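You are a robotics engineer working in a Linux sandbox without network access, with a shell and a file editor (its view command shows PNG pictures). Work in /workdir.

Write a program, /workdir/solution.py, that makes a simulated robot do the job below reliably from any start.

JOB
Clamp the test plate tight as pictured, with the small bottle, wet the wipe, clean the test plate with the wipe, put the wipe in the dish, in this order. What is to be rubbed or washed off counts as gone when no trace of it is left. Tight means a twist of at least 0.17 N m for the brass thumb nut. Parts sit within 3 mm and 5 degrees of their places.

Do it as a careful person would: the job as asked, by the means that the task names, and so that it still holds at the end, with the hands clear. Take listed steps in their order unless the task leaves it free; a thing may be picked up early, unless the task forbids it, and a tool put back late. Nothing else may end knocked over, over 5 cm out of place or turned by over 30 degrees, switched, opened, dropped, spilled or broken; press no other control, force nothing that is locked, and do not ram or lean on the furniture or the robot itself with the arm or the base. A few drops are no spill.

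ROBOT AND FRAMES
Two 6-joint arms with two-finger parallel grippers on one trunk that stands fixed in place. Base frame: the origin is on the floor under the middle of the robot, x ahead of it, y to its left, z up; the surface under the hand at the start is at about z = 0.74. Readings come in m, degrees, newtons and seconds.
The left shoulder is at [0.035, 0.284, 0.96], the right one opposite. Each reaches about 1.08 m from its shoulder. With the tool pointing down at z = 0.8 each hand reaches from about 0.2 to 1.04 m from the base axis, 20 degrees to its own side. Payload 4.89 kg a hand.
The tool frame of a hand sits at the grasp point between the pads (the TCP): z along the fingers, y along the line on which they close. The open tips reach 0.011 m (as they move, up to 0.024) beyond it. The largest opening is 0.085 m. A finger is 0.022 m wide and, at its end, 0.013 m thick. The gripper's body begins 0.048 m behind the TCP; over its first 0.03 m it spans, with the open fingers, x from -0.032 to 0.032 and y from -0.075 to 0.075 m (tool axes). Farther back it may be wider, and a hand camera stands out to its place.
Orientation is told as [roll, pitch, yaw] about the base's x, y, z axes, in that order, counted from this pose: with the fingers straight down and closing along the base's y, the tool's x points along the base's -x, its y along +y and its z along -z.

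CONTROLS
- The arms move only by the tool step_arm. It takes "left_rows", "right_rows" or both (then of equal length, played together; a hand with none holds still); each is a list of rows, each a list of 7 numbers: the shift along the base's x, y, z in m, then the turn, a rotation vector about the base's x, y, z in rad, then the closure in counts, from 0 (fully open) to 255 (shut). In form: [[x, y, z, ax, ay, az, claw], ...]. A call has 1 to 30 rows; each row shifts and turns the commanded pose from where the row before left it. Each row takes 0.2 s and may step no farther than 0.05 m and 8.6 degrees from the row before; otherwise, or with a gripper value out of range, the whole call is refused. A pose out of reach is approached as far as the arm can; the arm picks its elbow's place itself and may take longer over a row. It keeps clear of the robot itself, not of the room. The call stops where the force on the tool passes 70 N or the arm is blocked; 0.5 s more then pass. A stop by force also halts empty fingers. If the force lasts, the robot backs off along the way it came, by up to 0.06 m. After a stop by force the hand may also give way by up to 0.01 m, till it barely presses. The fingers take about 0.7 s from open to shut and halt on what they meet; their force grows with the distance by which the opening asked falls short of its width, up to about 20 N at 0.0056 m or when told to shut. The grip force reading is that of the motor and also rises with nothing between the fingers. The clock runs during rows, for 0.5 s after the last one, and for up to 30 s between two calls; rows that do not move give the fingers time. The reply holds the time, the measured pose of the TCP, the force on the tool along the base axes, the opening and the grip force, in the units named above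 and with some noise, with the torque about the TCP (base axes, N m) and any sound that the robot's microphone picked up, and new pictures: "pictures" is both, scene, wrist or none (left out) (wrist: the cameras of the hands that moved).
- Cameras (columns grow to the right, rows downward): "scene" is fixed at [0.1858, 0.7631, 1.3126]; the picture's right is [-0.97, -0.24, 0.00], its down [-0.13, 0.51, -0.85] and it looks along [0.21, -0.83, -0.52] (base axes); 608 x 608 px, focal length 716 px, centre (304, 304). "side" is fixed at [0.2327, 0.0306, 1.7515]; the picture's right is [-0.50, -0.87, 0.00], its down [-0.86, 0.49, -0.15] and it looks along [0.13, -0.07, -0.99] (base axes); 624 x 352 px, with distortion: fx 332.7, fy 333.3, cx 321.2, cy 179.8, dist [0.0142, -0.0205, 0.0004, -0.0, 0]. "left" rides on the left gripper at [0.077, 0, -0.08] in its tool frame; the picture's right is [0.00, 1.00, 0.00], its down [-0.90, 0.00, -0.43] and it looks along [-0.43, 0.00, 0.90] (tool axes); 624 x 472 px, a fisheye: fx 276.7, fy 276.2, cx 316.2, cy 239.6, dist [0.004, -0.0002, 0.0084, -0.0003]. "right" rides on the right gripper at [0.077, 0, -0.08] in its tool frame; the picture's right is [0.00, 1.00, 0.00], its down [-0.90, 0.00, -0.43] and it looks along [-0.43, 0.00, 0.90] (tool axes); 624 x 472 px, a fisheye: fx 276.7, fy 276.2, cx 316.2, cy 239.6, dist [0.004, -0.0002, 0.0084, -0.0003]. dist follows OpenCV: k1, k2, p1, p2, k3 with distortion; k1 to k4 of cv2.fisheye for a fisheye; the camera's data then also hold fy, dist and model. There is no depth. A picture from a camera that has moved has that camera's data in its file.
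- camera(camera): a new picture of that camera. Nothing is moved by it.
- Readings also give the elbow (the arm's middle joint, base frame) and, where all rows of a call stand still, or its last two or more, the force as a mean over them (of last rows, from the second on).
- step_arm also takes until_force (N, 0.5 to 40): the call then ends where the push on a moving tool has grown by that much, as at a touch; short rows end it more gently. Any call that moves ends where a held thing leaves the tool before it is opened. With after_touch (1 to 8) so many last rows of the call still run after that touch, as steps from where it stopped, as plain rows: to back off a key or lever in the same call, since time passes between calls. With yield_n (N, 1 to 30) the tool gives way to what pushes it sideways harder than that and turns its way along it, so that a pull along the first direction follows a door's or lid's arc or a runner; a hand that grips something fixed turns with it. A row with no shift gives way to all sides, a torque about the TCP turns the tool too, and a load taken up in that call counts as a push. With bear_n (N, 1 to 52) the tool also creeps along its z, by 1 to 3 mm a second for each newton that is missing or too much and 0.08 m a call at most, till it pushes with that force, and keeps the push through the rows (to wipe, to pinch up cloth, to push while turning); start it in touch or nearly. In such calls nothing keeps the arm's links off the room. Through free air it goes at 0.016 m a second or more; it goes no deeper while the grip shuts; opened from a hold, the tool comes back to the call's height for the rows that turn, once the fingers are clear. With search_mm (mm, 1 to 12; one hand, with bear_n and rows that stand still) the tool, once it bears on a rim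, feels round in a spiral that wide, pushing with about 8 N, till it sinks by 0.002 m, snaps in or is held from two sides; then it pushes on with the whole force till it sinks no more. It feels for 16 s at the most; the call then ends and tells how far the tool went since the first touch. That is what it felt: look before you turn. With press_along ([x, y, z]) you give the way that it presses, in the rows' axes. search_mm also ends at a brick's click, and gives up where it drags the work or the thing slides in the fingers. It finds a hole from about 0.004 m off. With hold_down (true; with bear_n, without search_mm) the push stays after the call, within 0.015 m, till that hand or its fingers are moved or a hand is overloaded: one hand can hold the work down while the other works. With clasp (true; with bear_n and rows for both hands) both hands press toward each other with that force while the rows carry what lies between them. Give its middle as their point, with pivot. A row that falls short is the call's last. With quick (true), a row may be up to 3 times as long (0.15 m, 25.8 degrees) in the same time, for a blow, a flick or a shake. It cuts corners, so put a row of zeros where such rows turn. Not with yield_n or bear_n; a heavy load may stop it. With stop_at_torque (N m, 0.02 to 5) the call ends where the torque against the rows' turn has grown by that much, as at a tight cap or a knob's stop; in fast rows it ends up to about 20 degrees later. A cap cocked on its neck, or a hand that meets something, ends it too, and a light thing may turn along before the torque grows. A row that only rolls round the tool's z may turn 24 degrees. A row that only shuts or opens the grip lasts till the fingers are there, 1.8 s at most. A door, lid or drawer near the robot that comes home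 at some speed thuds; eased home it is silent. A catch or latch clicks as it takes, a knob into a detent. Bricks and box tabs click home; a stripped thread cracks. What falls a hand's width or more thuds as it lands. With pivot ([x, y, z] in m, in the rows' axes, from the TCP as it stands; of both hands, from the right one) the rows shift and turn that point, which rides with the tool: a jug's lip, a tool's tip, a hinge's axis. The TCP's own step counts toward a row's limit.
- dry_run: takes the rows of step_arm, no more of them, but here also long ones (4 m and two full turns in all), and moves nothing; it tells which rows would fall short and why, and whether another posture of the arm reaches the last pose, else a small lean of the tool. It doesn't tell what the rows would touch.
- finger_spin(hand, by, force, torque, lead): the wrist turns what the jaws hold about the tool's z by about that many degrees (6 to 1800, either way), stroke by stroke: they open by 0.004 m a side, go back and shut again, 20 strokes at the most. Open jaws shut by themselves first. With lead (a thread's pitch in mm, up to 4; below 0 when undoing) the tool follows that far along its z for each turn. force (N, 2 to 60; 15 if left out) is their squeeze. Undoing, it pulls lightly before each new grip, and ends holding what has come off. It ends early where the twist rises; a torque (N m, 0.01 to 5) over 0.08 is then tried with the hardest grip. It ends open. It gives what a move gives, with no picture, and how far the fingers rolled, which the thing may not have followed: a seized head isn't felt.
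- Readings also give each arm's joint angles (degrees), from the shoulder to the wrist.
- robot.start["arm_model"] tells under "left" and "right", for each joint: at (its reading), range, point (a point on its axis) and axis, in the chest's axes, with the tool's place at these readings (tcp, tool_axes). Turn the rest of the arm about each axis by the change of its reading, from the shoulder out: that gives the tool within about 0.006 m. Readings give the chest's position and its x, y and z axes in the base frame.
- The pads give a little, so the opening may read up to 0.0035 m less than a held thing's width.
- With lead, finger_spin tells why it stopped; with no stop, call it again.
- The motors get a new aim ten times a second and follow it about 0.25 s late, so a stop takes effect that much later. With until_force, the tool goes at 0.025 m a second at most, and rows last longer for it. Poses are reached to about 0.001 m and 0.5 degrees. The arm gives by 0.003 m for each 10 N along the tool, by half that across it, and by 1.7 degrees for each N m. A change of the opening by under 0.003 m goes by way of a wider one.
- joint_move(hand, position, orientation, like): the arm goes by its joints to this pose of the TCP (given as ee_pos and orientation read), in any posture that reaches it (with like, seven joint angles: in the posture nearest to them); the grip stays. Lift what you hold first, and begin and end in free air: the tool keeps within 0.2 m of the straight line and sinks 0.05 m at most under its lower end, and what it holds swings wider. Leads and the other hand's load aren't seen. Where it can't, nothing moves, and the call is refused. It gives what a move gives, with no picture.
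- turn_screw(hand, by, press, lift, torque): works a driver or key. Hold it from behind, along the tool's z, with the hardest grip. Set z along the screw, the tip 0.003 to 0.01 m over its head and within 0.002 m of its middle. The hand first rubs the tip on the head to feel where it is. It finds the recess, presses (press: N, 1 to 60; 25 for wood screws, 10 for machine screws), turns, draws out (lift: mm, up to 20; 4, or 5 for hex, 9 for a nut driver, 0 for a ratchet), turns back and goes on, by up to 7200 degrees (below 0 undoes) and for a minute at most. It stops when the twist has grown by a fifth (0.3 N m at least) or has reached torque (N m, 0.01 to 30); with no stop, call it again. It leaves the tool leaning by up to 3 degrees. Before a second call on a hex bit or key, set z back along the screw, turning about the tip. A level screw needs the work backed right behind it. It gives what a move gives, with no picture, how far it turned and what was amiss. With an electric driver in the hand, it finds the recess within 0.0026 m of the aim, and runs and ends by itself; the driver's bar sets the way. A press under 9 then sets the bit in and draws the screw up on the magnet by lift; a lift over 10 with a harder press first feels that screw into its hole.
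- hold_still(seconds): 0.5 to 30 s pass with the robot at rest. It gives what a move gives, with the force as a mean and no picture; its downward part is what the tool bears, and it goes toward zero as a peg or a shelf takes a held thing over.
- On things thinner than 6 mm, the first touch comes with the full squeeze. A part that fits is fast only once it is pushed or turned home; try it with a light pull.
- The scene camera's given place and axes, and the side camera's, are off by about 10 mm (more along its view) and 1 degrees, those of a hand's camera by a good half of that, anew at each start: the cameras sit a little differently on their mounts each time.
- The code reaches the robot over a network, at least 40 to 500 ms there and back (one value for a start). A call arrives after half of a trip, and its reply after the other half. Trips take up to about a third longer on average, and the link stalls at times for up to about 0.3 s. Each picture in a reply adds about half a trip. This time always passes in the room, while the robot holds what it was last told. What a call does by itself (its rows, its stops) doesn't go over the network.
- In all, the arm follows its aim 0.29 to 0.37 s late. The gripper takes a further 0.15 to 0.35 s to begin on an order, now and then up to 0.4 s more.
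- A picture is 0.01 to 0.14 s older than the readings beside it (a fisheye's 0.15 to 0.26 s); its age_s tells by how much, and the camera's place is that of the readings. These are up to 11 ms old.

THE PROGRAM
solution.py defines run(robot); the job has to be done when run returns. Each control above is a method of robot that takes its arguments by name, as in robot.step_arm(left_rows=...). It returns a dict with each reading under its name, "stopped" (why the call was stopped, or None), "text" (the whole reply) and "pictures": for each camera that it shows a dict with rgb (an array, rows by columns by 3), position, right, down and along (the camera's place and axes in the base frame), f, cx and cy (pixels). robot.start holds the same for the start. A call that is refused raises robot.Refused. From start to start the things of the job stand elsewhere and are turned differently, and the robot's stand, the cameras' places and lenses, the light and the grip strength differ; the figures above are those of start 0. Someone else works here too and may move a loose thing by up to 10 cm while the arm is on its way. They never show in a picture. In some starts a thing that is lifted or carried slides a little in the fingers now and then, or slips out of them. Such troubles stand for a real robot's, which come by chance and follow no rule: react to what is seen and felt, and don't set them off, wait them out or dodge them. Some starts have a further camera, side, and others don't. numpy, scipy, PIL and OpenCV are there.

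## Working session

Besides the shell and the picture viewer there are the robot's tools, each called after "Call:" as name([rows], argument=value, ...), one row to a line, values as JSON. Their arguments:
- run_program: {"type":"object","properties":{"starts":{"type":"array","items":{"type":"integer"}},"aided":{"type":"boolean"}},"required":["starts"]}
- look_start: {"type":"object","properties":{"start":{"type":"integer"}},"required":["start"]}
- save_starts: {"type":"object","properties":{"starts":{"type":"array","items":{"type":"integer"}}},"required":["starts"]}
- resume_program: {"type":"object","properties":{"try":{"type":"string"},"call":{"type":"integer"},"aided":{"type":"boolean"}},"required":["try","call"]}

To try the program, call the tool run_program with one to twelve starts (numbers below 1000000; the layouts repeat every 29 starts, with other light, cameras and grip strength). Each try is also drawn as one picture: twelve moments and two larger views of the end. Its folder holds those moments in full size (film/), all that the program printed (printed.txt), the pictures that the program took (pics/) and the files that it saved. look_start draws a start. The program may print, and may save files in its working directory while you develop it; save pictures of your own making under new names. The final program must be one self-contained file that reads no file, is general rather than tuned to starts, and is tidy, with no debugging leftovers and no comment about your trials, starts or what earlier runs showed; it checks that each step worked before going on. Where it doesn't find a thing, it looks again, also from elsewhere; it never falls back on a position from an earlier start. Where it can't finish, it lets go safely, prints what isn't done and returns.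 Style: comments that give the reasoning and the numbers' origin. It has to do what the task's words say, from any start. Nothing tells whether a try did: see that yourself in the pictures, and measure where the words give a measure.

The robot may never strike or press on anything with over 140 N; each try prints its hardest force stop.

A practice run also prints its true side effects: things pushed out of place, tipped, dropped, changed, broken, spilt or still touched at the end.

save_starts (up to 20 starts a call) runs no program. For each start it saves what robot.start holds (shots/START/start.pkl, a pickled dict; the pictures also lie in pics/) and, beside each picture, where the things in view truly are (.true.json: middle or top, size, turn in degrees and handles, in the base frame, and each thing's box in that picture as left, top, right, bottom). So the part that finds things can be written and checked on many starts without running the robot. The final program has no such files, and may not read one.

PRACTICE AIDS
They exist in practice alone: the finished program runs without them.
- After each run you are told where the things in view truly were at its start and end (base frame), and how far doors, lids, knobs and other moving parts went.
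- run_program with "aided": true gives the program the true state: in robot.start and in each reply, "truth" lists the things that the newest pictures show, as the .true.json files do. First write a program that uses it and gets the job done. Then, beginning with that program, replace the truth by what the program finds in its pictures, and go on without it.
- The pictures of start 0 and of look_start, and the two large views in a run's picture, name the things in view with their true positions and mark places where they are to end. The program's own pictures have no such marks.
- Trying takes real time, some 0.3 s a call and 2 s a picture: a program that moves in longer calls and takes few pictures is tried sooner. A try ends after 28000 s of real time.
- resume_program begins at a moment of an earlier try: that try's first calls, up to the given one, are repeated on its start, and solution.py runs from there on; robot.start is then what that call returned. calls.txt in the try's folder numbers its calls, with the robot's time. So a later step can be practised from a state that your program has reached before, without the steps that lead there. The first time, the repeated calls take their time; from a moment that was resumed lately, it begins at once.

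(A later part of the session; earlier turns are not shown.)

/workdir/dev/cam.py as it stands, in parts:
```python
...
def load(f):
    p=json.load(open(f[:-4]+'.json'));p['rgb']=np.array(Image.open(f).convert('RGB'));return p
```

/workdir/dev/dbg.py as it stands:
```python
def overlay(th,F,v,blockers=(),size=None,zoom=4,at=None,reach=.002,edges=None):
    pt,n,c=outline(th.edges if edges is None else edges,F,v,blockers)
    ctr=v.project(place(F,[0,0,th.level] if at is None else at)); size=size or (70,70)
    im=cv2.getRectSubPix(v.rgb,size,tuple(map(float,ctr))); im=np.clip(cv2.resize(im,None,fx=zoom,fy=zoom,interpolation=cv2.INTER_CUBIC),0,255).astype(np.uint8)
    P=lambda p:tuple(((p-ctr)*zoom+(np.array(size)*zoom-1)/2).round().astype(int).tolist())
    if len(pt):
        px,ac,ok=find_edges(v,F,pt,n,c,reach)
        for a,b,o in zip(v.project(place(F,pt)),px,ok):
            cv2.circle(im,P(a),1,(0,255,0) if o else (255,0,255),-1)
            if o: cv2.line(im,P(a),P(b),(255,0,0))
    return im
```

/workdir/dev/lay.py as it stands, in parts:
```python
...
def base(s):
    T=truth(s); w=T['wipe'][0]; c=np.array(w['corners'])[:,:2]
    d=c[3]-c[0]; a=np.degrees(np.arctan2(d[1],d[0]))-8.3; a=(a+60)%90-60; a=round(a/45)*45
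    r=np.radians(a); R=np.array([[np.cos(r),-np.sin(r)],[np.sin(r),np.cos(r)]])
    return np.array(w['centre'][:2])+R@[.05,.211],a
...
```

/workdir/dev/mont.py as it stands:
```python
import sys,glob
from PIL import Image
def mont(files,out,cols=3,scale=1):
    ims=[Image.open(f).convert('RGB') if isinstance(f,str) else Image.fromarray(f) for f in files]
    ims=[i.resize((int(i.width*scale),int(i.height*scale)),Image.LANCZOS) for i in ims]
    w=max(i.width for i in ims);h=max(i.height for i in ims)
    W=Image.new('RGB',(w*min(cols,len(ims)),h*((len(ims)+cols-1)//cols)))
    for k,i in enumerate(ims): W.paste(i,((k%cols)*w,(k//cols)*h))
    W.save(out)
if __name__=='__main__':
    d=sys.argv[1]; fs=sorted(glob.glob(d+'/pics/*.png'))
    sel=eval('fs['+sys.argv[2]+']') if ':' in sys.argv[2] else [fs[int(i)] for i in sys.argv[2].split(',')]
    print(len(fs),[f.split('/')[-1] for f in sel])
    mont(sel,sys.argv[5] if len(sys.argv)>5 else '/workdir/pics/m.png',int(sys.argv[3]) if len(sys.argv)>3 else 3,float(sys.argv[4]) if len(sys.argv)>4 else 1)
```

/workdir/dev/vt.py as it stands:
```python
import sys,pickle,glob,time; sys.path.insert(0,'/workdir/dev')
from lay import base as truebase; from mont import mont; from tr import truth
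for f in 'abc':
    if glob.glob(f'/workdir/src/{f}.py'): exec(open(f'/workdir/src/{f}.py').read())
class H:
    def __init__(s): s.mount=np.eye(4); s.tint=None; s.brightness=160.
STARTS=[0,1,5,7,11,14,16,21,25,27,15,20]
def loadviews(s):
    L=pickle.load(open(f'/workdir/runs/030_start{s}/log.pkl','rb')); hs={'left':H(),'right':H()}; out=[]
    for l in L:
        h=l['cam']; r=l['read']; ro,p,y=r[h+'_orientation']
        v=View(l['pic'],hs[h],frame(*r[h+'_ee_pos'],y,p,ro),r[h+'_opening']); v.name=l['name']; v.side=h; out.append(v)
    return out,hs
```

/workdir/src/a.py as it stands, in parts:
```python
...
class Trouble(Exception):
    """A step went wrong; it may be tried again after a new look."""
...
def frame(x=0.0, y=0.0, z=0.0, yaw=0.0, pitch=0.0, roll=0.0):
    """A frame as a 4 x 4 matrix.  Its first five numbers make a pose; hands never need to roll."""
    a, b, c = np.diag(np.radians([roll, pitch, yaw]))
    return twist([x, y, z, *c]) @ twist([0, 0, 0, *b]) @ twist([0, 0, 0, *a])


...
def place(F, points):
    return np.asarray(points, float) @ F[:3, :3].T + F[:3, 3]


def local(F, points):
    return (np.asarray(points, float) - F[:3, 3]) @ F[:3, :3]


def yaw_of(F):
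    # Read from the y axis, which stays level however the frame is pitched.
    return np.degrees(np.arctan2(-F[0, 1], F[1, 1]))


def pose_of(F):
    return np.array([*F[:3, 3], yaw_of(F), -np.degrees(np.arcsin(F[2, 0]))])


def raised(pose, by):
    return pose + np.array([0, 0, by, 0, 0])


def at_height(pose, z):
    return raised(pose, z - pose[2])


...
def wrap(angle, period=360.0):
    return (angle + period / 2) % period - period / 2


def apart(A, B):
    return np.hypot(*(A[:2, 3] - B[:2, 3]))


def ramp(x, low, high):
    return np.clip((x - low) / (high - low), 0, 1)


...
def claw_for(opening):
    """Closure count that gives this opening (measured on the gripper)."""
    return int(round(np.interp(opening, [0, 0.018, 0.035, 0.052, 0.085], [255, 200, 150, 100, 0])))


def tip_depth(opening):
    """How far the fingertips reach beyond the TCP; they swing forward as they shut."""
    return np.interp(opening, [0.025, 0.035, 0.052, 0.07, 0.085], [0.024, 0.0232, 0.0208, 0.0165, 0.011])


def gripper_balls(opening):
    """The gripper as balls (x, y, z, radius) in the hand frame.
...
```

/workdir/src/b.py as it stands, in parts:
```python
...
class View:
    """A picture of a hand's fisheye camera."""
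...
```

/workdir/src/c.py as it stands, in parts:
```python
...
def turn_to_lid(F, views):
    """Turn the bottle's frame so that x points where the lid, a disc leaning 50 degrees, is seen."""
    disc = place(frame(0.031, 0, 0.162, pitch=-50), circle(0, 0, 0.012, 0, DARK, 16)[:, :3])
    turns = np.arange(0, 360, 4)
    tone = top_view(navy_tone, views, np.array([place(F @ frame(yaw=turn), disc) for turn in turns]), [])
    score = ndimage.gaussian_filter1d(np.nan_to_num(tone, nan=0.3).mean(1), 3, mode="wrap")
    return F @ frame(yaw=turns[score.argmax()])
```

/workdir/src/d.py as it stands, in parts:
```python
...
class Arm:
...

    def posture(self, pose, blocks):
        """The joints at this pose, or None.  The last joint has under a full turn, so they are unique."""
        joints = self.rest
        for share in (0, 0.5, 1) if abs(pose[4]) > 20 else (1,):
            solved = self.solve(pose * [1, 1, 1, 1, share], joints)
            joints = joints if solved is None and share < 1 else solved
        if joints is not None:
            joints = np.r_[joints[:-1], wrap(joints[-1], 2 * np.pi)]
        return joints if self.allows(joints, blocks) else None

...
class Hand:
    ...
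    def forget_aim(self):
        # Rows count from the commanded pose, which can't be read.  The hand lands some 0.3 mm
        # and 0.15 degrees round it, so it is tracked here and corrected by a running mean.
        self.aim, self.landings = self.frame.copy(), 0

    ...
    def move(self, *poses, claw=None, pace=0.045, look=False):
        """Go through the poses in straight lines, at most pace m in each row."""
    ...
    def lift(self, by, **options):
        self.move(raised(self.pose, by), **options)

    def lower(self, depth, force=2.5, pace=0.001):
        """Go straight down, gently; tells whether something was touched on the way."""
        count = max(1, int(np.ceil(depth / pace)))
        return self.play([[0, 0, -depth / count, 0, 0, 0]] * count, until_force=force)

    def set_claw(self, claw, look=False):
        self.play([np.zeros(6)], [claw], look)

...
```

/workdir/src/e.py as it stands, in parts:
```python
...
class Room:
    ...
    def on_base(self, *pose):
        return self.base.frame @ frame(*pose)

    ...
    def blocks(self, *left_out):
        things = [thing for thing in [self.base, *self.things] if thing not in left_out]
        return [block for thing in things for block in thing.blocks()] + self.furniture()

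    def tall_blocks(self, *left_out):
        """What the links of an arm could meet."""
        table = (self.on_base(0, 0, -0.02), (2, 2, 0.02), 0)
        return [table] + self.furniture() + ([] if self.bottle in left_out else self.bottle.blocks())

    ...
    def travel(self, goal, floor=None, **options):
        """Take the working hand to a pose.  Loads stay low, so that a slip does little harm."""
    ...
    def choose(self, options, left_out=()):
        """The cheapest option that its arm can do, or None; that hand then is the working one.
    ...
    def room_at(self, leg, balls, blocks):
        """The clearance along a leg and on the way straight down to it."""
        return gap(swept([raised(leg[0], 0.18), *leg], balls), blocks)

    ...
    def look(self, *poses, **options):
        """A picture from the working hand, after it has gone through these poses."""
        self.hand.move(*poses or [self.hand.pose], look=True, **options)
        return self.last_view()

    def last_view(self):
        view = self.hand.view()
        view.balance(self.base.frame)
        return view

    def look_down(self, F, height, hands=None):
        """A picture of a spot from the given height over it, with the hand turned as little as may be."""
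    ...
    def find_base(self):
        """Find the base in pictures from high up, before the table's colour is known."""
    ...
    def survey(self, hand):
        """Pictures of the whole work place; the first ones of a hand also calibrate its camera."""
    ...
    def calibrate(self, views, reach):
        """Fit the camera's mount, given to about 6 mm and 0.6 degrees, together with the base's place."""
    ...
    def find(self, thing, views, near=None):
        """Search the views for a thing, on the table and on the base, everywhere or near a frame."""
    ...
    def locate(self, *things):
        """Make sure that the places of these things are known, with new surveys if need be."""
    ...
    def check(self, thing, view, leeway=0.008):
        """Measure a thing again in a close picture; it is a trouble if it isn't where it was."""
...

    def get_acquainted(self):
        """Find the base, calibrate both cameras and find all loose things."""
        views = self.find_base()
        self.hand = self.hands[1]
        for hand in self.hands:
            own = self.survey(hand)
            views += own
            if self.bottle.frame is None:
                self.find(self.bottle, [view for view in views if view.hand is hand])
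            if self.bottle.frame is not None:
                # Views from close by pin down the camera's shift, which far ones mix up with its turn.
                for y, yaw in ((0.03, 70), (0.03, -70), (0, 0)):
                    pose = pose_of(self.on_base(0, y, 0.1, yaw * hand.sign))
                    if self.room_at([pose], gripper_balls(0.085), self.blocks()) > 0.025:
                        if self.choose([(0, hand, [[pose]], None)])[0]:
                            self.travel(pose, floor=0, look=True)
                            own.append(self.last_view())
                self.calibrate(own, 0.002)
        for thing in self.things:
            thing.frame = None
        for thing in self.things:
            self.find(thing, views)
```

```bash
cd /workdir; python3 - <<'EOF'
s=open('src/e.py').read()
old=s[s.index("    def get_acquainted"):]
new='''    def look_at_bottle(self):
        """Only a look from above tells for sure which way the lid hangs."""
        self.locate(self.bottle)
        view = self.look_down(self.bottle.frame, 0.26)
        self.check(self.bottle, view, 0.03)
        self.bottle.frame = turn_to_lid(self.bottle.frame, [view])
        return view

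    def get_acquainted(self):
        """Find the base, calibrate both cameras and find all loose things."""
        views = self.find_base()
        self.hand = self.hands[1]
        for hand in self.hands:
            own = self.survey(hand)
            if self.bottle.frame is None:
                self.find(self.bottle, own + [view for view in views if view.hand is hand])
            if self.bottle.frame is not None:
                # Views from close by pin down the camera's shift, which far ones mix up with its turn.
                for y, yaw in ((0.03, 70), (0.03, -70), (0, 0)):
                    pose = pose_of(self.on_base(0, y, 0.1, yaw * hand.sign))
                    if self.room_at([pose], gripper_balls(0.085), self.blocks()) > 0.04:
                        if self.choose([(0, hand, [[pose]], None)])[0]:
                            self.travel(pose, look=True)
                            own.append(self.last_view())
                self.calibrate(own, 0.002)
            views += own
        for thing in self.things:
            thing.frame = None
        for thing in self.things:
            self.find(thing, views)
'''
s=s.replace(old,new)
open('src/e.py','w').write(s)
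EOF
cat > src/f.py <<'EOF'


# ---------------------------------------------------------------- picking up and fitting parts

def cramped(room):
    """The cost of little clearance: 1 where things touch, 0 from 10 mm on."""
    return 1 - ramp(room, 0, 0.01)


class Handling(Room):
    """Picking things up, measuring them in the hand and setting them down."""

    def plan(self, thing, grips, width, endings):
        """Choose a hand, a grip and an ending for a thing; the bottle is moved if it is in the way.

        A grip is a cost and the hand's frame in the thing's frame; endings(grip) gives a cost,
        a leg and a note for each way to finish.  Gives the grip, the opening, the leg and the note.
        """
        self.locate(thing, self.bottle)
        for left_out in ([thing], [thing, self.bottle], [thing]):
            around, tall, options, rooms = self.blocks(*left_out), self.tall_blocks(*left_out)[1:], [], {}
            for (cost, grip), slack in itertools.product(grips, (0.012, 0.006)):
                pick, balls = pose_of(thing.frame @ grip), gripper_balls(min(width + slack, 0.085))
                room = self.room_at([pick], balls, around)
                for more, leg, note in endings(grip) if room > -0.002 else []:
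                    key = np.round(leg, 3).tobytes()
                    if key not in rooms:
                        rooms[key] = self.room_at(leg, balls, tall)
                    if rooms[key] > 0.003:
                        total = cost + more + 2 * cramped(room) + cramped(rooms[key] / 2) + 0.4 * (slack < 0.01)
                        options += [(total + hand.arm.strain(pick) + hand.arm.strain(leg[0]), hand, [[pick], leg],
                                     (grip, min(width + slack, 0.085), leg, note)) for hand in self.hands]
            legs, choice = self.choose(options, left_out)
            if legs and self.bottle in left_out:
                self.shift_bottle([leg[0][:2] for leg in legs])
            elif legs:
                print(f"DBG plan {thing.name} {self.hand.side} pick {legs[0][0].round(3)} put {legs[1][0].round(3)} open {choice[1]:.3f}")
                return choice
            elif self.bottle in left_out:
                break
        raise Trouble(f"no way to take the {thing.name}")

    def approach(self, thing, grip, opening):
        """Come down to 35 mm over a grip, and look twice on the way: someone may have moved the thing."""
        self.travel(raised(pose_of(thing.frame @ grip), 0.12), claw=claw_for(opening), look=True)
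        self.check(thing, self.last_view())
        self.check(thing, self.look(raised(pose_of(thing.frame @ grip), 0.035)))

    def pick(self, thing, grip, opening):
        hand = self.hand
        self.approach(thing, grip, opening)
        hand.move(raised(pose_of(thing.frame @ grip), 0.026))
        if hand.lower(0.026, force=4, pace=0.003):
            raise Trouble(f"the fingers met something beside the {thing.name}")
        hand.set_claw(255)
        hand.load, hand.hold = thing, inv(hand.frame) @ thing.frame
        hand.lift(0.03, pace=0.01, look=True)
        self.measure_hold()

    def measure_hold(self):
        """Fit the held thing in the last picture.  Between flat pads it can slide and swing, but hardly turn."""
        hand, view = self.hand, self.last_view()
        thing, F = hand.load, hand.frame @ hand.hold
        if not thing.period:
            F = F @ frame(yaw=-yaw_of(hand.hold))
        for reach in (0.003, 0.008, 0.016):
            fitted, quality = fit(thing.edges, F, [view], [0.01, 0.002, 0.004, 0.03, 0.1, 0.02 * bool(thing.period)], reach)
            if quality > 0.6:
                hand.hold = inv(hand.frame) @ fitted
                print(f"DBG hold {thing.name} q={quality:.2f} reach {reach} {(hand.hold[:3, 3] * 1e3).round(1)} {pose_of(hand.hold)[3:].round(2)} roll {np.degrees(hand.hold[2, 1]):.2f} op {hand.opening} f {hand.grip}")
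                return
        print(f"DBG hold {thing.name} q={quality:.2f} FAILED")
        raise Trouble(f"the {thing.name} is not in the fingers as it should be")

    def pose_for(self, F, anchor=(0, 0, 0)):
        """The hand's pose that brings what it holds to the frame F, exactly so at the anchor point."""
        pose = pose_of(F @ inv(self.hand.hold))
        pose[:3] += place(F, anchor) - place(frame(*pose) @ self.hand.hold, anchor)
        return pose

    def line_up(self, pose):
        """Go to a pose and see that the turn is right within 0.15 degrees, which is 0.3 mm at a bar's end."""
        hand = self.hand
        for _ in range(5):
            hand.move(pose + [0, 0, 0.006, 2, 0], pose)
            if not hand.load.period or abs(wrap(yaw_of(hand.frame) - pose[3])) < 0.15:
                break

    def thread(self, target, anchor, entry, depth, enough):
        """Lower the held part over its studs, whose tops are entry m above the target frame.

        It is on once it has sunk enough (m) below their tops; it goes depth (m) below them at most.
        The holes have about 0.5 mm of play, so a miss is followed by tries in a widening spiral.
        """
        hand, thing = self.hand, self.hand.load
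        self.travel(self.pose_for(target @ frame(z=entry + 0.006), anchor), look=True)
        for attempt in range(16):
            self.measure_hold()
            radius, angle = 0.0004 * np.sqrt(max(attempt - 1, 0)), 2.4 * attempt
            aside = frame(radius * np.cos(angle), radius * np.sin(angle), entry + 0.004)
            self.line_up(self.pose_for(target @ aside, anchor))
            touched = hand.lower(0.004 + depth)
            sunk = target[2, 3] + entry - place(hand.frame @ hand.hold, anchor)[2]
            print(f"DBG thread {thing.name} try {attempt} touched {touched} sunk {sunk * 1e3:.1f} at {(local(target, place(hand.frame @ hand.hold, anchor)) * 1e3).round(2)} yaw {wrap(yaw_of(hand.frame @ hand.hold) - yaw_of(target)):.2f} F {hand.reply[hand.side + '_ft_force']}")
            if sunk > enough:
                return
            hand.lift(0.006 + sunk, look=True)
        raise Trouble(f"the {thing.name} doesn't go on")

    def let_go(self, opening, F):
        """Open the fingers and rise; F is where the thing should now be."""
        hand = self.hand
        hand.set_claw(claw_for(opening))
        hand.load.frame, hand.load = F, None
        hand.lift(0.04, pace=0.01)

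    def press(self, F, force):
        """Press on a spot with the shut fingertips; gives the height at which it holds, counted from F."""
        hand, over = self.hand, raised(pose_of(F), tip_depth(0) + 0.02)
        self.travel(over, claw=255)
        hand.lower(0.03, force=2)
        hand.lower(0.02, force=force)
        hand.lift(0.001)
        height = hand.frame[2, 3] - tip_depth(0) - F[2, 3]
        print(f"DBG press height {height * 1e3:.1f} F {hand.reply[hand.side + '_ft_force']}")
        hand.lift(0.04)
        return height
EOF
cat > src/g.py <<'EOF'


# ---------------------------------------------------------------- the job

PLATE_TOP = BASE_TOP + SHEET
NUT_SEAT = PLATE_TOP + 0.013


class Job(Handling):

    def fit_part(self, thing, grips, width, seats):
        """Pick up a part for one of its seats (poses on the base); gives that seat's frame and the opening."""
        def endings(grip):
            return [(0, [pose_of(self.on_base(*seat) @ grip)], seat) for seat in seats]

        grip, opening, _, seat = self.plan(thing, grips, width, endings)
        self.pick(thing, grip, opening)
        return self.on_base(*seat), opening

    def confirm(self, thing, seat):
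        """See from above that a part lies on its seat."""
        self.travel(raised(self.hand.pose, 0.06), claw=0, look=True)
        self.check(thing, self.last_view(), 0.002)
        if abs(wrap(yaw_of(thing.frame) - yaw_of(seat), thing.period)) > 2:
            raise Trouble(f"the {thing.name} lies askew")

    def mount_plate(self):
        """The plate goes on first, holes over the studs and lip to the back; it is carried by the lip."""
        plate = self.plate
        grips = [(15 * abs(x), frame(x, 0.075, 0.0275, yaw)) for x in (0, -0.02, 0.02) for yaw in (0, 180)]
        seat, opening = self.fit_part(plate, grips, SHEET, [(0, 0, BASE_TOP, -90)])
        self.thread(seat, (0, STUD_X, 0), STUD_TOP - BASE_TOP, 0.023, 0.012)
        self.let_go(opening, seat)
        self.confirm(plate, seat)

    def mount_head_bar(self):
        """A finger lands on the plate's lip when the bar is 9 mm down the studs; the rest it slides by itself."""
        grips = [(15 * abs(x), frame(x, 0, 0.0295, yaw)) for x in (0, -0.015, 0.015) for yaw in (0, 180)]
        seat, _ = self.fit_part(self.head_bar, grips, 0.022, [(STUD_X, 0, PLATE_TOP, yaw) for yaw in (90, -90)])
        self.thread(seat, (0, 0, 0), STUD_TOP - PLATE_TOP, 0.012, 0.005)
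        self.let_go(0.029, seat)
        self.confirm(self.head_bar, seat)

    def spins(self, stud):
        """The ways to stand over a stud, each with the half turn that finger_spin sweeps."""
        poses = [pose_of(stud @ frame(z=0.038, yaw=yaw)) for yaw in range(-180, 180, 15)]
        return [(0, [pose, pose + [0, 0, 0, 8, 0], pose - [0, 0, 0, 190, 0]], None) for pose in poses]

    def fasten(self, y):
        """Set a nut on a stud and turn it till it is tight."""
        stud = self.on_base(STUD_X, y, NUT_SEAT)
        self.locate(*self.nuts)
        nut = min((nut for nut in self.nuts if apart(nut.frame, self.on_base(STUD_X, -y)) > 0.003),
                  key=lambda nut: apart(nut.frame, stud))
        # Held by its upper 9 mm, so that the fingertips later pass over the plate's lip.
        grips = [(0, frame(z=0.03, yaw=yaw)) for yaw in range(-180, 180, 15)]
        grip, opening, leg, _ = self.plan(nut, grips, 0.025, lambda grip: self.spins(stud))
        self.pick(nut, grip, opening)
        hand, stud = self.hand, self.on_base(STUD_X, y, NUT_SEAT, 0)
        stud = frame(*stud[:3, 3], leg[0][3])
        self.thread(stud, (0, 0, 0), STUD_TOP - NUT_SEAT, 0.003, -0.002)
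        nut.frame, hand.load = stud @ frame(z=STUD_TOP - NUT_SEAT), None
        for _ in range(8):
            reply = self.robot.finger_spin(hand=hand.side, by=720, lead=1.0, torque=0.25)
            hand.note(reply)
            hand.forget_aim()
            hand.claw = claw_for(0.037)
            print("DBG spin", reply["stopped"], reply.get("fingers rolled"), reply.get("strokes"), pose_of(hand.frame).round(4), hand.grip)
            pose = np.r_[stud[:2, 3], max(nut.frame[2, 3] + 0.028, stud[2, 3] + 0.033), leg[0][3], 0]
            way = hand.pose
            way[3] = leg[0][3] - (leg[0][3] - way[3] + 20) % 360 + 20
            view = self.look(at_height(way, pose[2]), pose)
            nut.frame, quality = fit(nut.edges, frame(*stud[:2, 3], nut.frame[2, 3]), [view], [0.0003, 0.0003, 0.005], 0.004)
            print(f"DBG nut q={quality:.2f} {(local(stud, nut.frame[:3, 3]) * 1e3).round(2)}")
            if "torque asked" in (reply["stopped"] or ""):
                break
        hand.lift(0.04)

    def mount_tail_bar(self):
        """Held 20 mm off its middle, so that the camera sees the near end."""
        grips = [(0, frame(-0.02 * np.cos(np.radians(yaw)), 0, 0.028, yaw)) for yaw in (0, 180)]
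        seat, _ = self.fit_part(self.tail_bar, grips, 0.018, [(PIN_X, 0, PLATE_TOP, yaw) for yaw in (90, -90)])
        self.thread(seat, (0, 0, 0), PIN_TOP - PLATE_TOP, 0.013, 0.005)
        print("DBG", self.hand.reply.get("heard"))
        self.hand.lower(0.01, force=15)
        print("DBG", self.hand.reply.get("heard"), self.hand.frame[2, 3])
        self.let_go(0.028, seat)
        self.press(self.on_base(PIN_X, 0, PLATE_TOP + 0.015, self.hand.pose[3] - yaw_of(self.base.frame)), 20)
        self.confirm(self.tail_bar, seat)


def run(robot):
    job = Job(robot)
    job.get_acquainted()
    for step in (job.mount_plate, job.mount_head_bar, lambda: job.fasten(STUD_Y), lambda: job.fasten(-STUD_Y), job.mount_tail_bar):
        try:
            step()
        except Trouble as trouble:
            print("TROUBLE", trouble)
            return
EOF
python3 - <<'EOF'
s=open('/workdir/src/d.py').read()
s=s.replace('''    def posture(self''','''    def strain(self, pose):
        """A cost that grows as the wrist comes close to the arm's foot, where it may meet the trunk."""
        return ramp(0.35 - np.hypot(*(place(frame(*pose), [0, 0, 0.242]) - self.points[0])[:2]), 0, 0.08)

    def posture(self''')
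open('/workdir/src/d.py','w').write(s)
EOF
cat > dev/build.sh <<'EOF'
#!/bin/bash
# builds solution.py with the practice wrapper appended
cd /workdir; cat src/[a-h].py > solution.py; [ "$1" = plain ] || cat dev/wrap.py >> solution.py; python3 -m pyflakes solution.py 2>/dev/null; python3 -c "import ast;ast.parse(open('solution.py').read())"
EOF
chmod +x dev/build.sh
cat > dev/wrap.py <<'EOF'


# ======== practice wrapper (not part of the final program)
_run = run
def run(robot):
    import pickle, builtins, time, traceback
    class Spy:
        Refused = robot.Refused
        def __init__(s): s.start = robot.start; s.n = 0; s.t = 0; s.pics = 0; s.truth = []
        def __getattr__(s, name):
            def call(**k):
                s.n += 1; o = getattr(robot, name)(**k); s.t = o.get('time', s.t)
                if o.get('pictures'): s.pics += len(o['pictures']); s.truth = o.get('truth', [])
                if o.get('heard'): print('DBG heard', o['heard'])
                return o
            return call
    spy = Spy(); globals()['SPY'] = spy; out = builtins.print
    globals()['print'] = lambda *a: out(f'[{spy.n} p{spy.pics} {spy.t:.0f}s]', *a)
    t0 = time.process_time()
    try: _run(spy)
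    except Exception: out(traceback.format_exc())
    print('DBG cpu', round(time.process_time() - t0))
EOF
dev/build.sh; wc -l solution.py
```

```text
1270 solution.py
```

Call:
run_program(starts=[1,3], aided=true)

```text
start 1: the program ran to its end; ended at 186 s after 83 calls; force stops 0; side effects: pc nut0 is still touched; picture: runs/031_start1/film.png
truly, at the start (base frame, m): test plate middle [0.402, 0.211, 0.749], turned -93.0 degrees; head clamp bar middle [0.563, 0.244, 0.746], turned 109.0 degrees; tail clamp bar middle [0.699, 0.198, 0.747], turned -91.0 degrees; brass thumb nut middle [0.695, -0.011, 0.747], turned 131.0 degrees; brass thumb nut middle [0.471, -0.256, 0.747], turned -116.0 degrees; small bottle middle [0.545, -0.263, 0.813], turned 15.0 degrees; wipe middle [0.402, -0.26, 0.743]; waste top [0.655, -0.15, 0.744], turned -90.0 degrees; small bottle flip lid middle [0.537, -0.233, 0.902], turned to 130.0 degrees (shut 0.0, open 140.0); small bottle cap middle [0.545, -0.263, 0.88], turned 15.0 degrees; dish middle [0.655, -0.15, 0.751], turned -90.0 degrees; leaflet middle [0.837, -0.074, 0.873], turned -88.0 degrees; keeper cap middle [0.502, 0.59, 0.874], turned -90.0 degrees; scrap tray middle [0.502, 0.455, 0.757], turned -90.0 degrees; leaflet middle [0.791, 0.695, 0.873], turned -90.0 degrees; gum pipe middle [0.502, 0.695, 0.853], turned -90.0 degrees
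truly, at the end (base frame, m): test plate middle [0.453, -0.05, 0.765], turned -90.0 degrees; head clamp bar middle [0.506, -0.05, 0.763], turned 90.0 degrees; tail clamp bar middle [0.699, 0.198, 0.747], turned -91.0 degrees; brass thumb nut middle [0.514, 0.01, 0.785], turned 143.0 degrees; brass thumb nut middle [0.471, -0.256, 0.747], turned -116.0 degrees; small bottle middle [0.545, -0.263, 0.813], turned 15.0 degrees; wipe middle [0.402, -0.26, 0.743]; waste top [0.655, -0.15, 0.744], turned -90.0 degrees; dish middle [0.655, -0.15, 0.751], turned -90.0 degrees; small bottle flip lid middle [0.537, -0.233, 0.902], turned to 130.0 degrees (shut 0.0, open 140.0); small bottle cap middle [0.545, -0.263, 0.88], turned 15.0 degrees; leaflet middle [0.837, -0.074, 0.873], turned -88.0 degrees; scrap tray middle [0.502, 0.455, 0.757], turned -90.0 degrees
truly, parts that move: small bottle flip lid turns from 0 (shut) to 140 (open) degrees: 130 at the start, 130 to 130 on the way, 130 at the end
[ 5.2600e-01 -5.1000e-02  7.8400e-01 -9.0067e+01 -0.0000e+00] open 0.013
[38 p19 98s] DBG check plate q=0.98 moved [-0.  -0.2  0. ] -0.08
[39 p20 100s] DBG check plate q=0.98 moved [ 0.2 -0.2  0. ] 0.02
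[43 p21 107s] DBG hold plate q=0.98 reach 0.003 [  0.3 -75.4 -27.6] [-0.13  0.29] roll -0.07 op 0.0005 f 19.2
[44 p22 110s] DBG hold plate q=0.96 reach 0.003 [  0.3 -75.4 -27.7] [-0.11  0.32] roll 0.02 op 0.0005 f 18.4
[48 p22 119s] DBG thread plate try 0 touched True sunk 21.2 at [ 0.12 54.51 -0.2 ] yaw -0.05 F [-0.3, 0.4, 0.8]
[51 p23 124s] DBG check plate q=0.95 moved [-0.1  0.6  0. ] -0.12
[52 p23 124s] DBG plan silver bar left pick [  0.562   0.242   0.77  109.385  -0.   ] put [ 5.0500e-01 -5.1000e-02  7.8600e-01  8.9933e+01 -0.0000e+00] open 0.034
[54 p24 133s] DBG check silver bar q=0.98 moved [ 0.1 -0.5  0. ] -0.01
[55 p25 134s] DBG check silver bar q=0.98 moved [ 0.3 -0.1  0. ] -0.04
[59 p26 141s] DBG hold silver bar q=0.82 reach 0.003 [  2.    1.4 -29.9] [-0.12  0.05] roll -0.09 op 0.022 f 26.1
[60 p27 144s] DBG hold silver bar q=0.85 reach 0.003 [  1.9   0.9 -29.5] [-0.16  0.17] roll -0.02 op 0.022 f 25.8
[62 p27 148s] DBG thread silver bar try 0 touched True sunk 1.0 at [ 0.14 -0.53 19.44] yaw 0.01 F [-0.1, 0.2, -0.9]
[63 p28 149s] DBG hold silver bar q=0.85 reach 0.003 [  1.8   1.1 -29.6] [-0.12  0.06] roll -0.14 op 0.022 f 25.7
[66 p28 156s] DBG thread silver bar try 1 touched True sunk 9.0 at [ 0.32 -0.12 11.42] yaw -0.06 F [-0.1, 0.0, -0.1]
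[69 p29 161s] DBG check silver bar q=0.98 moved [ 0.1 -0.3  0. ] -0.06
[70 p29 161s] DBG plan nut left pick [ 6.9400e-01 -1.2000e-02  7.7000e-01 -1.5067e+01 -0.0000e+00] put [ 0.505  0.009  0.808 -0.067 -0.   ] open 0.037
[71 p30 167s] DBG check nut q=0.97 moved [ 0.2 -0.1  0. ] 0.00
[72 p31 169s] DBG check nut q=0.69 moved [0.1 0.2 0. ] 0.00
[76 p32 176s] DBG hold nut q=0.61 reach 0.008 [ -3.5  -1.1 -26.3] [ 0.   -3.32] roll -0.20 op 0.0248 f 26.1
[77 p33 178s] DBG hold nut q=0.61 reach 0.008 [ -4.6  -1.  -25.4] [-0.   -2.45] roll -0.23 op 0.0248 f 25.4
[79 p33 181s] DBG thread nut try 0 touched True sunk -4.6 at [-0.71 -0.17 11.97] yaw -0.03 F [0.4, 0.1, 0.4]
[80 p34 182s] DBG hold nut q=0.71 reach 0.008 [ -7.5  -1.2 -22.9] [0.   2.48] roll -0.30 op 0.0248 f 25.9
[82 p34 185s] DBG thread nut try 1 touched True sunk -5.6 at [ 1.19 -0.23 12.99] yaw -0.24 F [0.1, 0.2, -0.4]
[83 p35 186s] DBG hold nut q=0.59 FAILED
[83 p35 186s] TROUBLE the nut is not in the fingers as it should be
[83 p35 186s] DBG cpu 27

start 3: the program ran to its end; ended at 240 s after 122 calls; force stops 0; side effects: pc nut1 is still touched; picture: runs/031_start3/film.png
truly, at the start (base frame, m): test plate middle [0.346, 0.209, 0.749], turned -89.0 degrees; head clamp bar middle [0.461, 0.255, 0.746], turned -92.0 degrees; tail clamp bar middle [0.523, 0.138, 0.747], turned -85.0 degrees; brass thumb nut middle [0.391, -0.246, 0.747], turned -42.0 degrees; brass thumb nut middle [0.582, 0.122, 0.747], turned -120.0 degrees; small bottle middle [0.524, -0.283, 0.813], turned -145.0 degrees; wipe middle [0.302, -0.26, 0.743]; waste top [0.559, -0.142, 0.744], turned -110.0 degrees; small bottle flip lid middle [0.542, -0.309, 0.902], turned to 130.0 degrees (shut 0.0, open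 140.0); small bottle cap middle [0.524, -0.283, 0.88], turned -145.0 degrees; keeper cap middle [0.402, 0.59, 0.874], turned -90.0 degrees; scrap tray middle [0.402, 0.455, 0.757], turned -90.0 degrees; dish middle [0.559, -0.142, 0.751], turned -110.0 degrees; leaflet middle [0.751, 0.035, 0.873], turned -91.0 degrees; leaflet middle [0.691, 0.695, 0.873], turned -90.0 degrees; gum pipe middle [0.402, 0.695, 0.853], turned -90.0 degrees
truly, at the end (base frame, m): test plate middle [0.353, -0.05, 0.765], turned -90.0 degrees; head clamp bar middle [0.406, -0.051, 0.763], turned -90.0 degrees; tail clamp bar middle [0.523, 0.138, 0.747], turned -85.0 degrees; brass thumb nut middle [0.391, -0.246, 0.747], turned -42.0 degrees; brass thumb nut middle [0.422, 0.002, 0.781], turned 44.0 degrees; small bottle middle [0.524, -0.283, 0.813], turned -145.0 degrees; wipe middle [0.302, -0.26, 0.743]; waste top [0.559, -0.142, 0.744], turned -110.0 degrees; dish middle [0.559, -0.142, 0.751], turned -110.0 degrees; small bottle cap middle [0.524, -0.283, 0.88], turned -145.0 degrees; leaflet middle [0.751, 0.035, 0.873], turned -91.0 degrees; small bottle flip lid middle [0.542, -0.309, 0.902], turned to 130.0 degrees (shut 0.0, open 140.0)
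truly, parts that move: small bottle flip lid turns from 0 (shut) to 140 (open) degrees: 130 at the start, 130 to 130 on the way, 130 at the end
0.8, 0.0, -0.1]
[89 p38 198s] DBG hold nut q=0.83 reach 0.003 [-14.7   2.3 -13.6] [-0.08 16.74] roll 1.83 op 0.0249 f 43.1
[91 p38 200s] DBG thread nut try 5 touched True sunk -7.7 at [ 0.99  0.12 15.08] yaw 0.09 F [-0.2, -0.6, -0.2]
[92 p39 202s] DBG hold nut q=0.83 reach 0.003 [-14.6   2.5 -13.9] [-0.06 16.7 ] roll 2.06 op 0.0249 f 43.2
[94 p39 204s] DBG thread nut try 6 touched True sunk -7.5 at [ 0.11  1.37 14.88] yaw 0.08 F [0.6, -0.6, 1.8]
[95 p40 206s] DBG hold nut q=0.77 reach 0.003 [-15.4   2.3 -13.3] [-0.09 17.  ] roll 2.38 op 0.0249 f 42.2
[97 p40 208s] DBG thread nut try 7 touched True sunk -7.6 at [ 0.02 -0.83 15.02] yaw 0.14 F [0.2, -0.6, 0.0]
[98 p41 209s] DBG hold nut q=0.84 reach 0.003 [-14.9   2.7 -13.7] [1.000e-02 1.678e+01] roll 2.37 op 0.0249 f 43.0
[100 p41 212s] DBG thread nut try 8 touched True sunk -7.9 at [ 1.11  0.74 15.26] yaw -0.03 F [0.1, -0.7, 1.1]
[101 p42 213s] DBG hold nut q=0.71 reach 0.003 [-15.1   2.5 -13.1] [-0.08 16.83] roll 2.64 op 0.0249 f 43.0
[103 p42 216s] DBG thread nut try 9 touched True sunk -7.7 at [-0.75  1.06 15.07] yaw -0.10 F [-0.2, -0.5, 1.7]
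[104 p43 217s] DBG hold nut q=0.77 reach 0.003 [-14.8   2.4 -13.4] [-0.05 16.69] roll 2.81 op 0.0249 f 42.7
[106 p43 219s] DBG thread nut try 10 touched True sunk -7.7 at [ 0.84 -1.05 15.11] yaw 0.07 F [0.3, 0.1, 1.4]
[107 p44 221s] DBG hold nut q=0.85 reach 0.003 [-14.8   2.8 -13.6] [-0.04 16.59] roll 2.94 op 0.0249 f 43.1
[109 p44 223s] DBG thread nut try 11 touched True sunk -7.4 at [ 0.56  1.47 14.82] yaw 0.03 F [-0.6, -0.5, 2.1]
[110 p45 225s] DBG hold nut q=0.81 reach 0.003 [-14.9   2.6 -13.5] [-0.05 16.61] roll 3.11 op 0.0249 f 42.8
[112 p45 227s] DBG thread nut try 12 touched True sunk -7.2 at [-0.74 -0.38 14.56] yaw 0.12 F [0.1, 0.8, 1.2]
[113 p46 228s] DBG hold nut q=0.85 reach 0.003 [-14.8   3.1 -13.3] [-0.05 16.54] roll 3.27 op 0.0249 f 42.8
[115 p46 231s] DBG thread nut try 13 touched True sunk -8.0 at [ 1.19 -0.75 15.37] yaw -0.05 F [-1.2, -0.7, 1.3]
[116 p47 232s] DBG hold nut q=0.81 reach 0.003 [-15.    2.9 -13.4] [-0.03 16.62] roll 3.38 op 0.0249 f 42.6
[118 p47 234s] DBG thread nut try 14 touched True sunk -7.5 at [-0.82  1.27 14.88] yaw 0.02 F [-0.2, -0.1, 1.5]
[119 p48 236s] DBG hold nut q=0.81 reach 0.003 [-14.8   2.9 -13.4] [-0.04 16.58] roll 3.53 op 0.0249 f 42.6
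[121 p48 238s] DBG thread nut try 15 touched True sunk -7.5 at [-0.47 -1.7  14.94] yaw -0.12 F [-0.6, 0.2, 1.8]
[122 p49 240s] TROUBLE the nut doesn't go on
[122 p49 240s] DBG cpu 28
```

```bash
cd /workdir; cat > dev/wrap.py <<'EOF'


# ======== practice wrapper (not part of the final program)
_run = run
def run(robot):
    import pickle, builtins, time, traceback, sys
    np.set_printoptions(suppress=True)
    class Spy:
        Refused = robot.Refused
        def __init__(s): s.start = robot.start; s.n = 0; s.t = 0; s.pics = 0; s.truth = []
        def __getattr__(s, name):
            def call(**k):
                s.n += 1; o = getattr(robot, name)(**k); s.t = o.get('time', s.t)
                if o.get('pictures'): s.pics += len(o['pictures']); s.truth = o.get('truth', [])
                if o.get('heard'): print('DBG heard', o['heard'])
                if o.get('stopped') and 'as much as' not in o['stopped'] and name == 'step_arm': print('DBG stopped', o['stopped'])
                return o
            return call
    spy = Spy(); globals()['SPY'] = spy; out = builtins.print; log = open('dbg.txt', 'w')
    def show(*a):
        out(f'[{spy.n} p{spy.pics} {spy.t:.0f}s]', *a, file=log, flush=True)
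        if not str(a[0]).startswith('DBG'): out(f'[{spy.n} {spy.t:.0f}s]', *a)
    globals()['print'] = show
    fits = []; real_fit = fit
    def spy_fit(edges, F, views, spread, reach=0.006, blockers=()):
        r = real_fit(edges, F, views, spread, reach, blockers)
        if len(views) == 1:
            v = views[0]; d = {k: x for k, x in v.__dict__.items() if k not in ('hand', 'rgb')}
            fits.append(dict(by=sys._getframe(1).f_code.co_name, call=spy.n, pic=spy.pics, edges=edges, F=F, view=d, mount=v.hand.mount, side=v.hand.side,
                             spread=spread, reach=reach, blockers=blockers, out=r, truth=spy.truth))
        return r
    globals()['fit'] = spy_fit
    t0 = time.process_time()
    try: _run(spy)
    except Exception: out(traceback.format_exc())
    pickle.dump(fits, open('fits.pkl', 'wb'))
    print('DBG cpu', round(time.process_time() - t0))
EOF
cat > dev/ft.py <<'EOF'
exec(open('/workdir/dev/vt.py').read()); exec(open('/workdir/dev/dbg.py').read())
from PIL import Image
np.set_printoptions(suppress=True)
def fits(run):
    d=glob.glob(f'/workdir/runs/{run}*')[0]; L=pickle.load(open(d+'/fits.pkl','rb')); P=sorted(glob.glob(d+'/pics/*.png')); P=[p for p in P if not p.split('/')[-1].startswith('000_')]
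    for f in L:
        v=View.__new__(View); v.__dict__.update(f['view']); v.hand=H(); v.hand.mount=f['mount']; v.rgb=np.array(Image.open(P[f['pic']-1]).convert('RGB')).astype(np.float32); f['v']=v
    return L
EOF
head -22 runs/031_start1/printed.txt | cut -c1-150; ls runs/031_start1/pics | head -8;  ls runs/031_start1/pics/*.png | wc -l; python3 dev/mont.py runs/031_start1 20,25,26,31,32,34 3 0.75
```

```text
[13 p7 25s] DBG calibrate right q=0.92 base [ 0.4518 -0.051   0.74    0.07   -0.    ]
[13 p7 25s] DBG find bottle merit 0.48 [ 0.5457 -0.2641  0.74    0.07   -0.    ]
[19 p10 38s] DBG calibrate right q=0.95 base [ 0.4518 -0.0509  0.74    0.0195 -0.    ]
[30 p15 61s] DBG calibrate left q=1.00 base [ 0.4511 -0.0511  0.74   -0.0836 -0.    ]
[36 p18 74s] DBG calibrate left q=1.00 base [ 0.4511 -0.0511  0.74   -0.0672 -0.    ]
[36 p18 74s] DBG find bottle merit 0.51 [ 0.5448 -0.2647  0.74   -0.0672 -0.    ]
[36 p18 74s] DBG find red bar merit 0.70 [ 0.6987  0.198   0.74   89.2564 -0.    ]
[36 p18 74s] DBG find plate merit 0.80 [  0.4014   0.21     0.74   -93.4701  -0.    ]
[36 p18 74s] DBG find dish merit 0.77 [ 0.6545 -0.1511  0.74   90.26   -0.    ]
[36 p18 74s] DBG find wipe merit 0.80 [ 0.4011 -0.2624  0.74    7.9833 -0.    ]
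[36 p18 74s] DBG find silver bar merit 0.76 [  0.5618   0.2423   0.74   109.3853  -0.    ]
[36 p18 74s] DBG find nut merit 0.85 [ 0.694  -0.012   0.74   -0.0672 -0.    ]
[36 p18 74s] DBG find nut merit 0.75 [ 0.4697 -0.2564  0.74   -0.0672 -0.    ]
[37 p18 74s] DBG plan plate left pick [  0.476   0.205   0.768 -93.47   -0.   ] put [ 5.2600e-01 -5.1000e-02  7.8400e-01 -9.0067e+01 -0.0000e+00] open
[38 p19 98s] DBG check plate q=0.98 moved [-0.  -0.2  0. ] -0.08
[39 p20 100s] DBG check plate q=0.98 moved [ 0.2 -0.2  0. ] 0.02
[43 p21 107s] DBG hold plate q=0.98 reach 0.003 [  0.3 -75.4 -27.6] [-0.13  0.29] roll -0.07 op 0.0005 f 19.2
[44 p22 110s] DBG hold plate q=0.96 reach 0.003 [  0.3 -75.4 -27.7] [-0.11  0.32] roll 0.02 op 0.0005 f 18.4
[48 p22 119s] DBG thread plate try 0 touched True sunk 21.2 at [ 0.12 54.51 -0.2 ] yaw -0.05 F [-0.3, 0.4, 0.8]
[51 p23 124s] DBG check plate q=0.95 moved [-0.1  0.6  0. ] -0.12
[52 p23 124s] DBG plan silver bar left pick [  0.562   0.242   0.77  109.385  -0.   ] put [ 5.0500e-01 -5.1000e-02  7.8600e-01  8.9933e+01 -0.0000e+00
[54 p24 133s] DBG check silver bar q=0.98 moved [ 0.1 -0.5  0. ] -0.01
000_left.json
000_left.png
000_right.json
000_right.png
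000_scene.json
000_scene.png
000_side.json
000_side.png
39
39 ['043_left.png', '057_left.png', '066_left.png', '081_left.png', '088_left.png', '092_left.png']
```

View /workdir/pics/m.png

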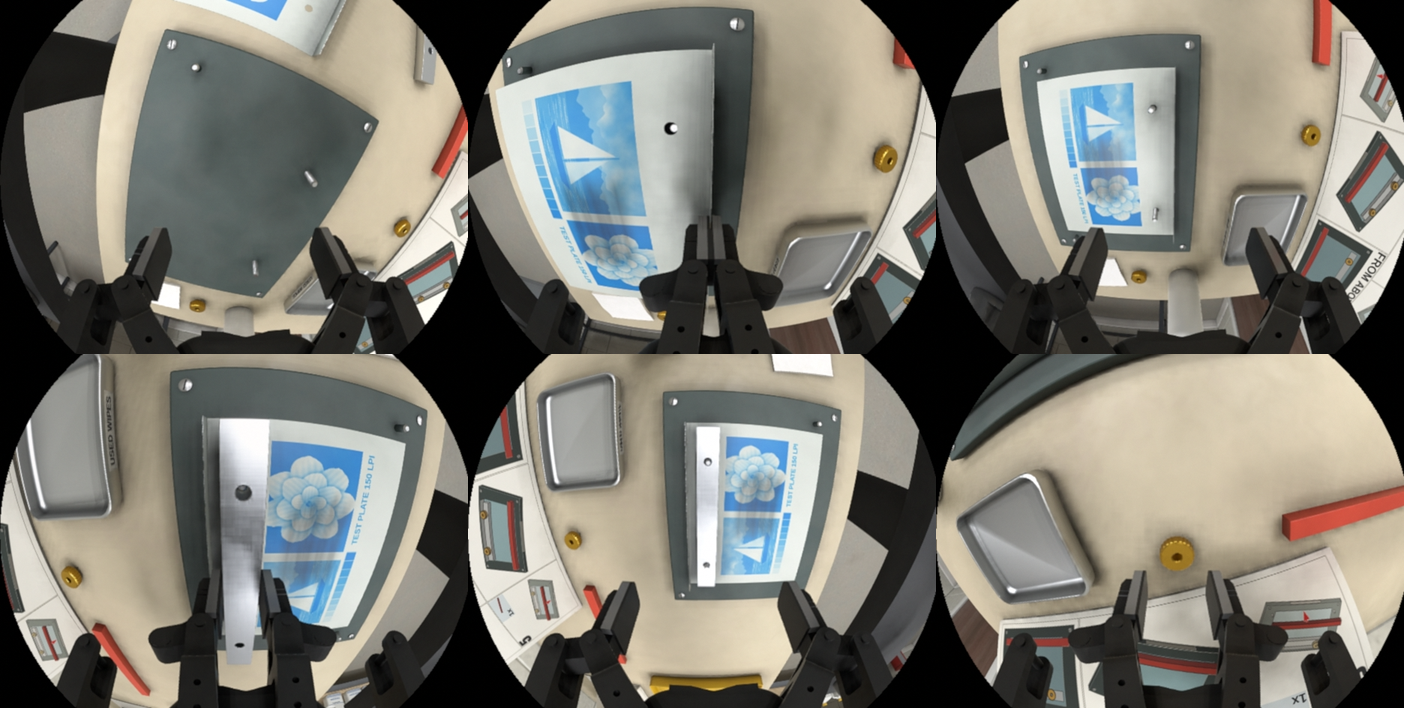

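```bash
cd /workdir; python3 - <<'EOF'
s=open('src/f.py').read()
s=s.replace('''            fitted, quality = fit(thing.edges, F, [view], [0.01, 0.002, 0.004, 0.03, 0.1, 0.02 * bool(thing.period)], reach)
            if quality > 0.6:''','''            fitted, quality = fit(thing.edges, F, [view], spread, reach)
            if quality > 0.5:''')
s=s.replace('''        if not thing.period:
            F = F @ frame(yaw=-yaw_of(hand.hold))
''','''        # One picture can't tell how far off a small round thing is, so its height is taken as known.
        spread = [0.01, 0.002, 0.004, 0.01, 0.1, 0.02] if thing.period else [0.003, 0.003]
''')
open('src/f.py','w').write(s)
s=open('src/g.py').read()
s=s.replace('''        hand, stud = self.hand, self.on_base(STUD_X, y, NUT_SEAT, 0)
        stud = frame(*stud[:3, 3], leg[0][3])
        self.thread(stud,''','''        hand, stud = self.hand, self.on_base(STUD_X, y, NUT_SEAT, 0)
        self.thread(frame(*stud[:3, 3], leg[0][3] + yaw_of(hand.hold)),''')
open('src/g.py','w').write(s)
EOF
dev/build.sh
```

```text
(no output)
```

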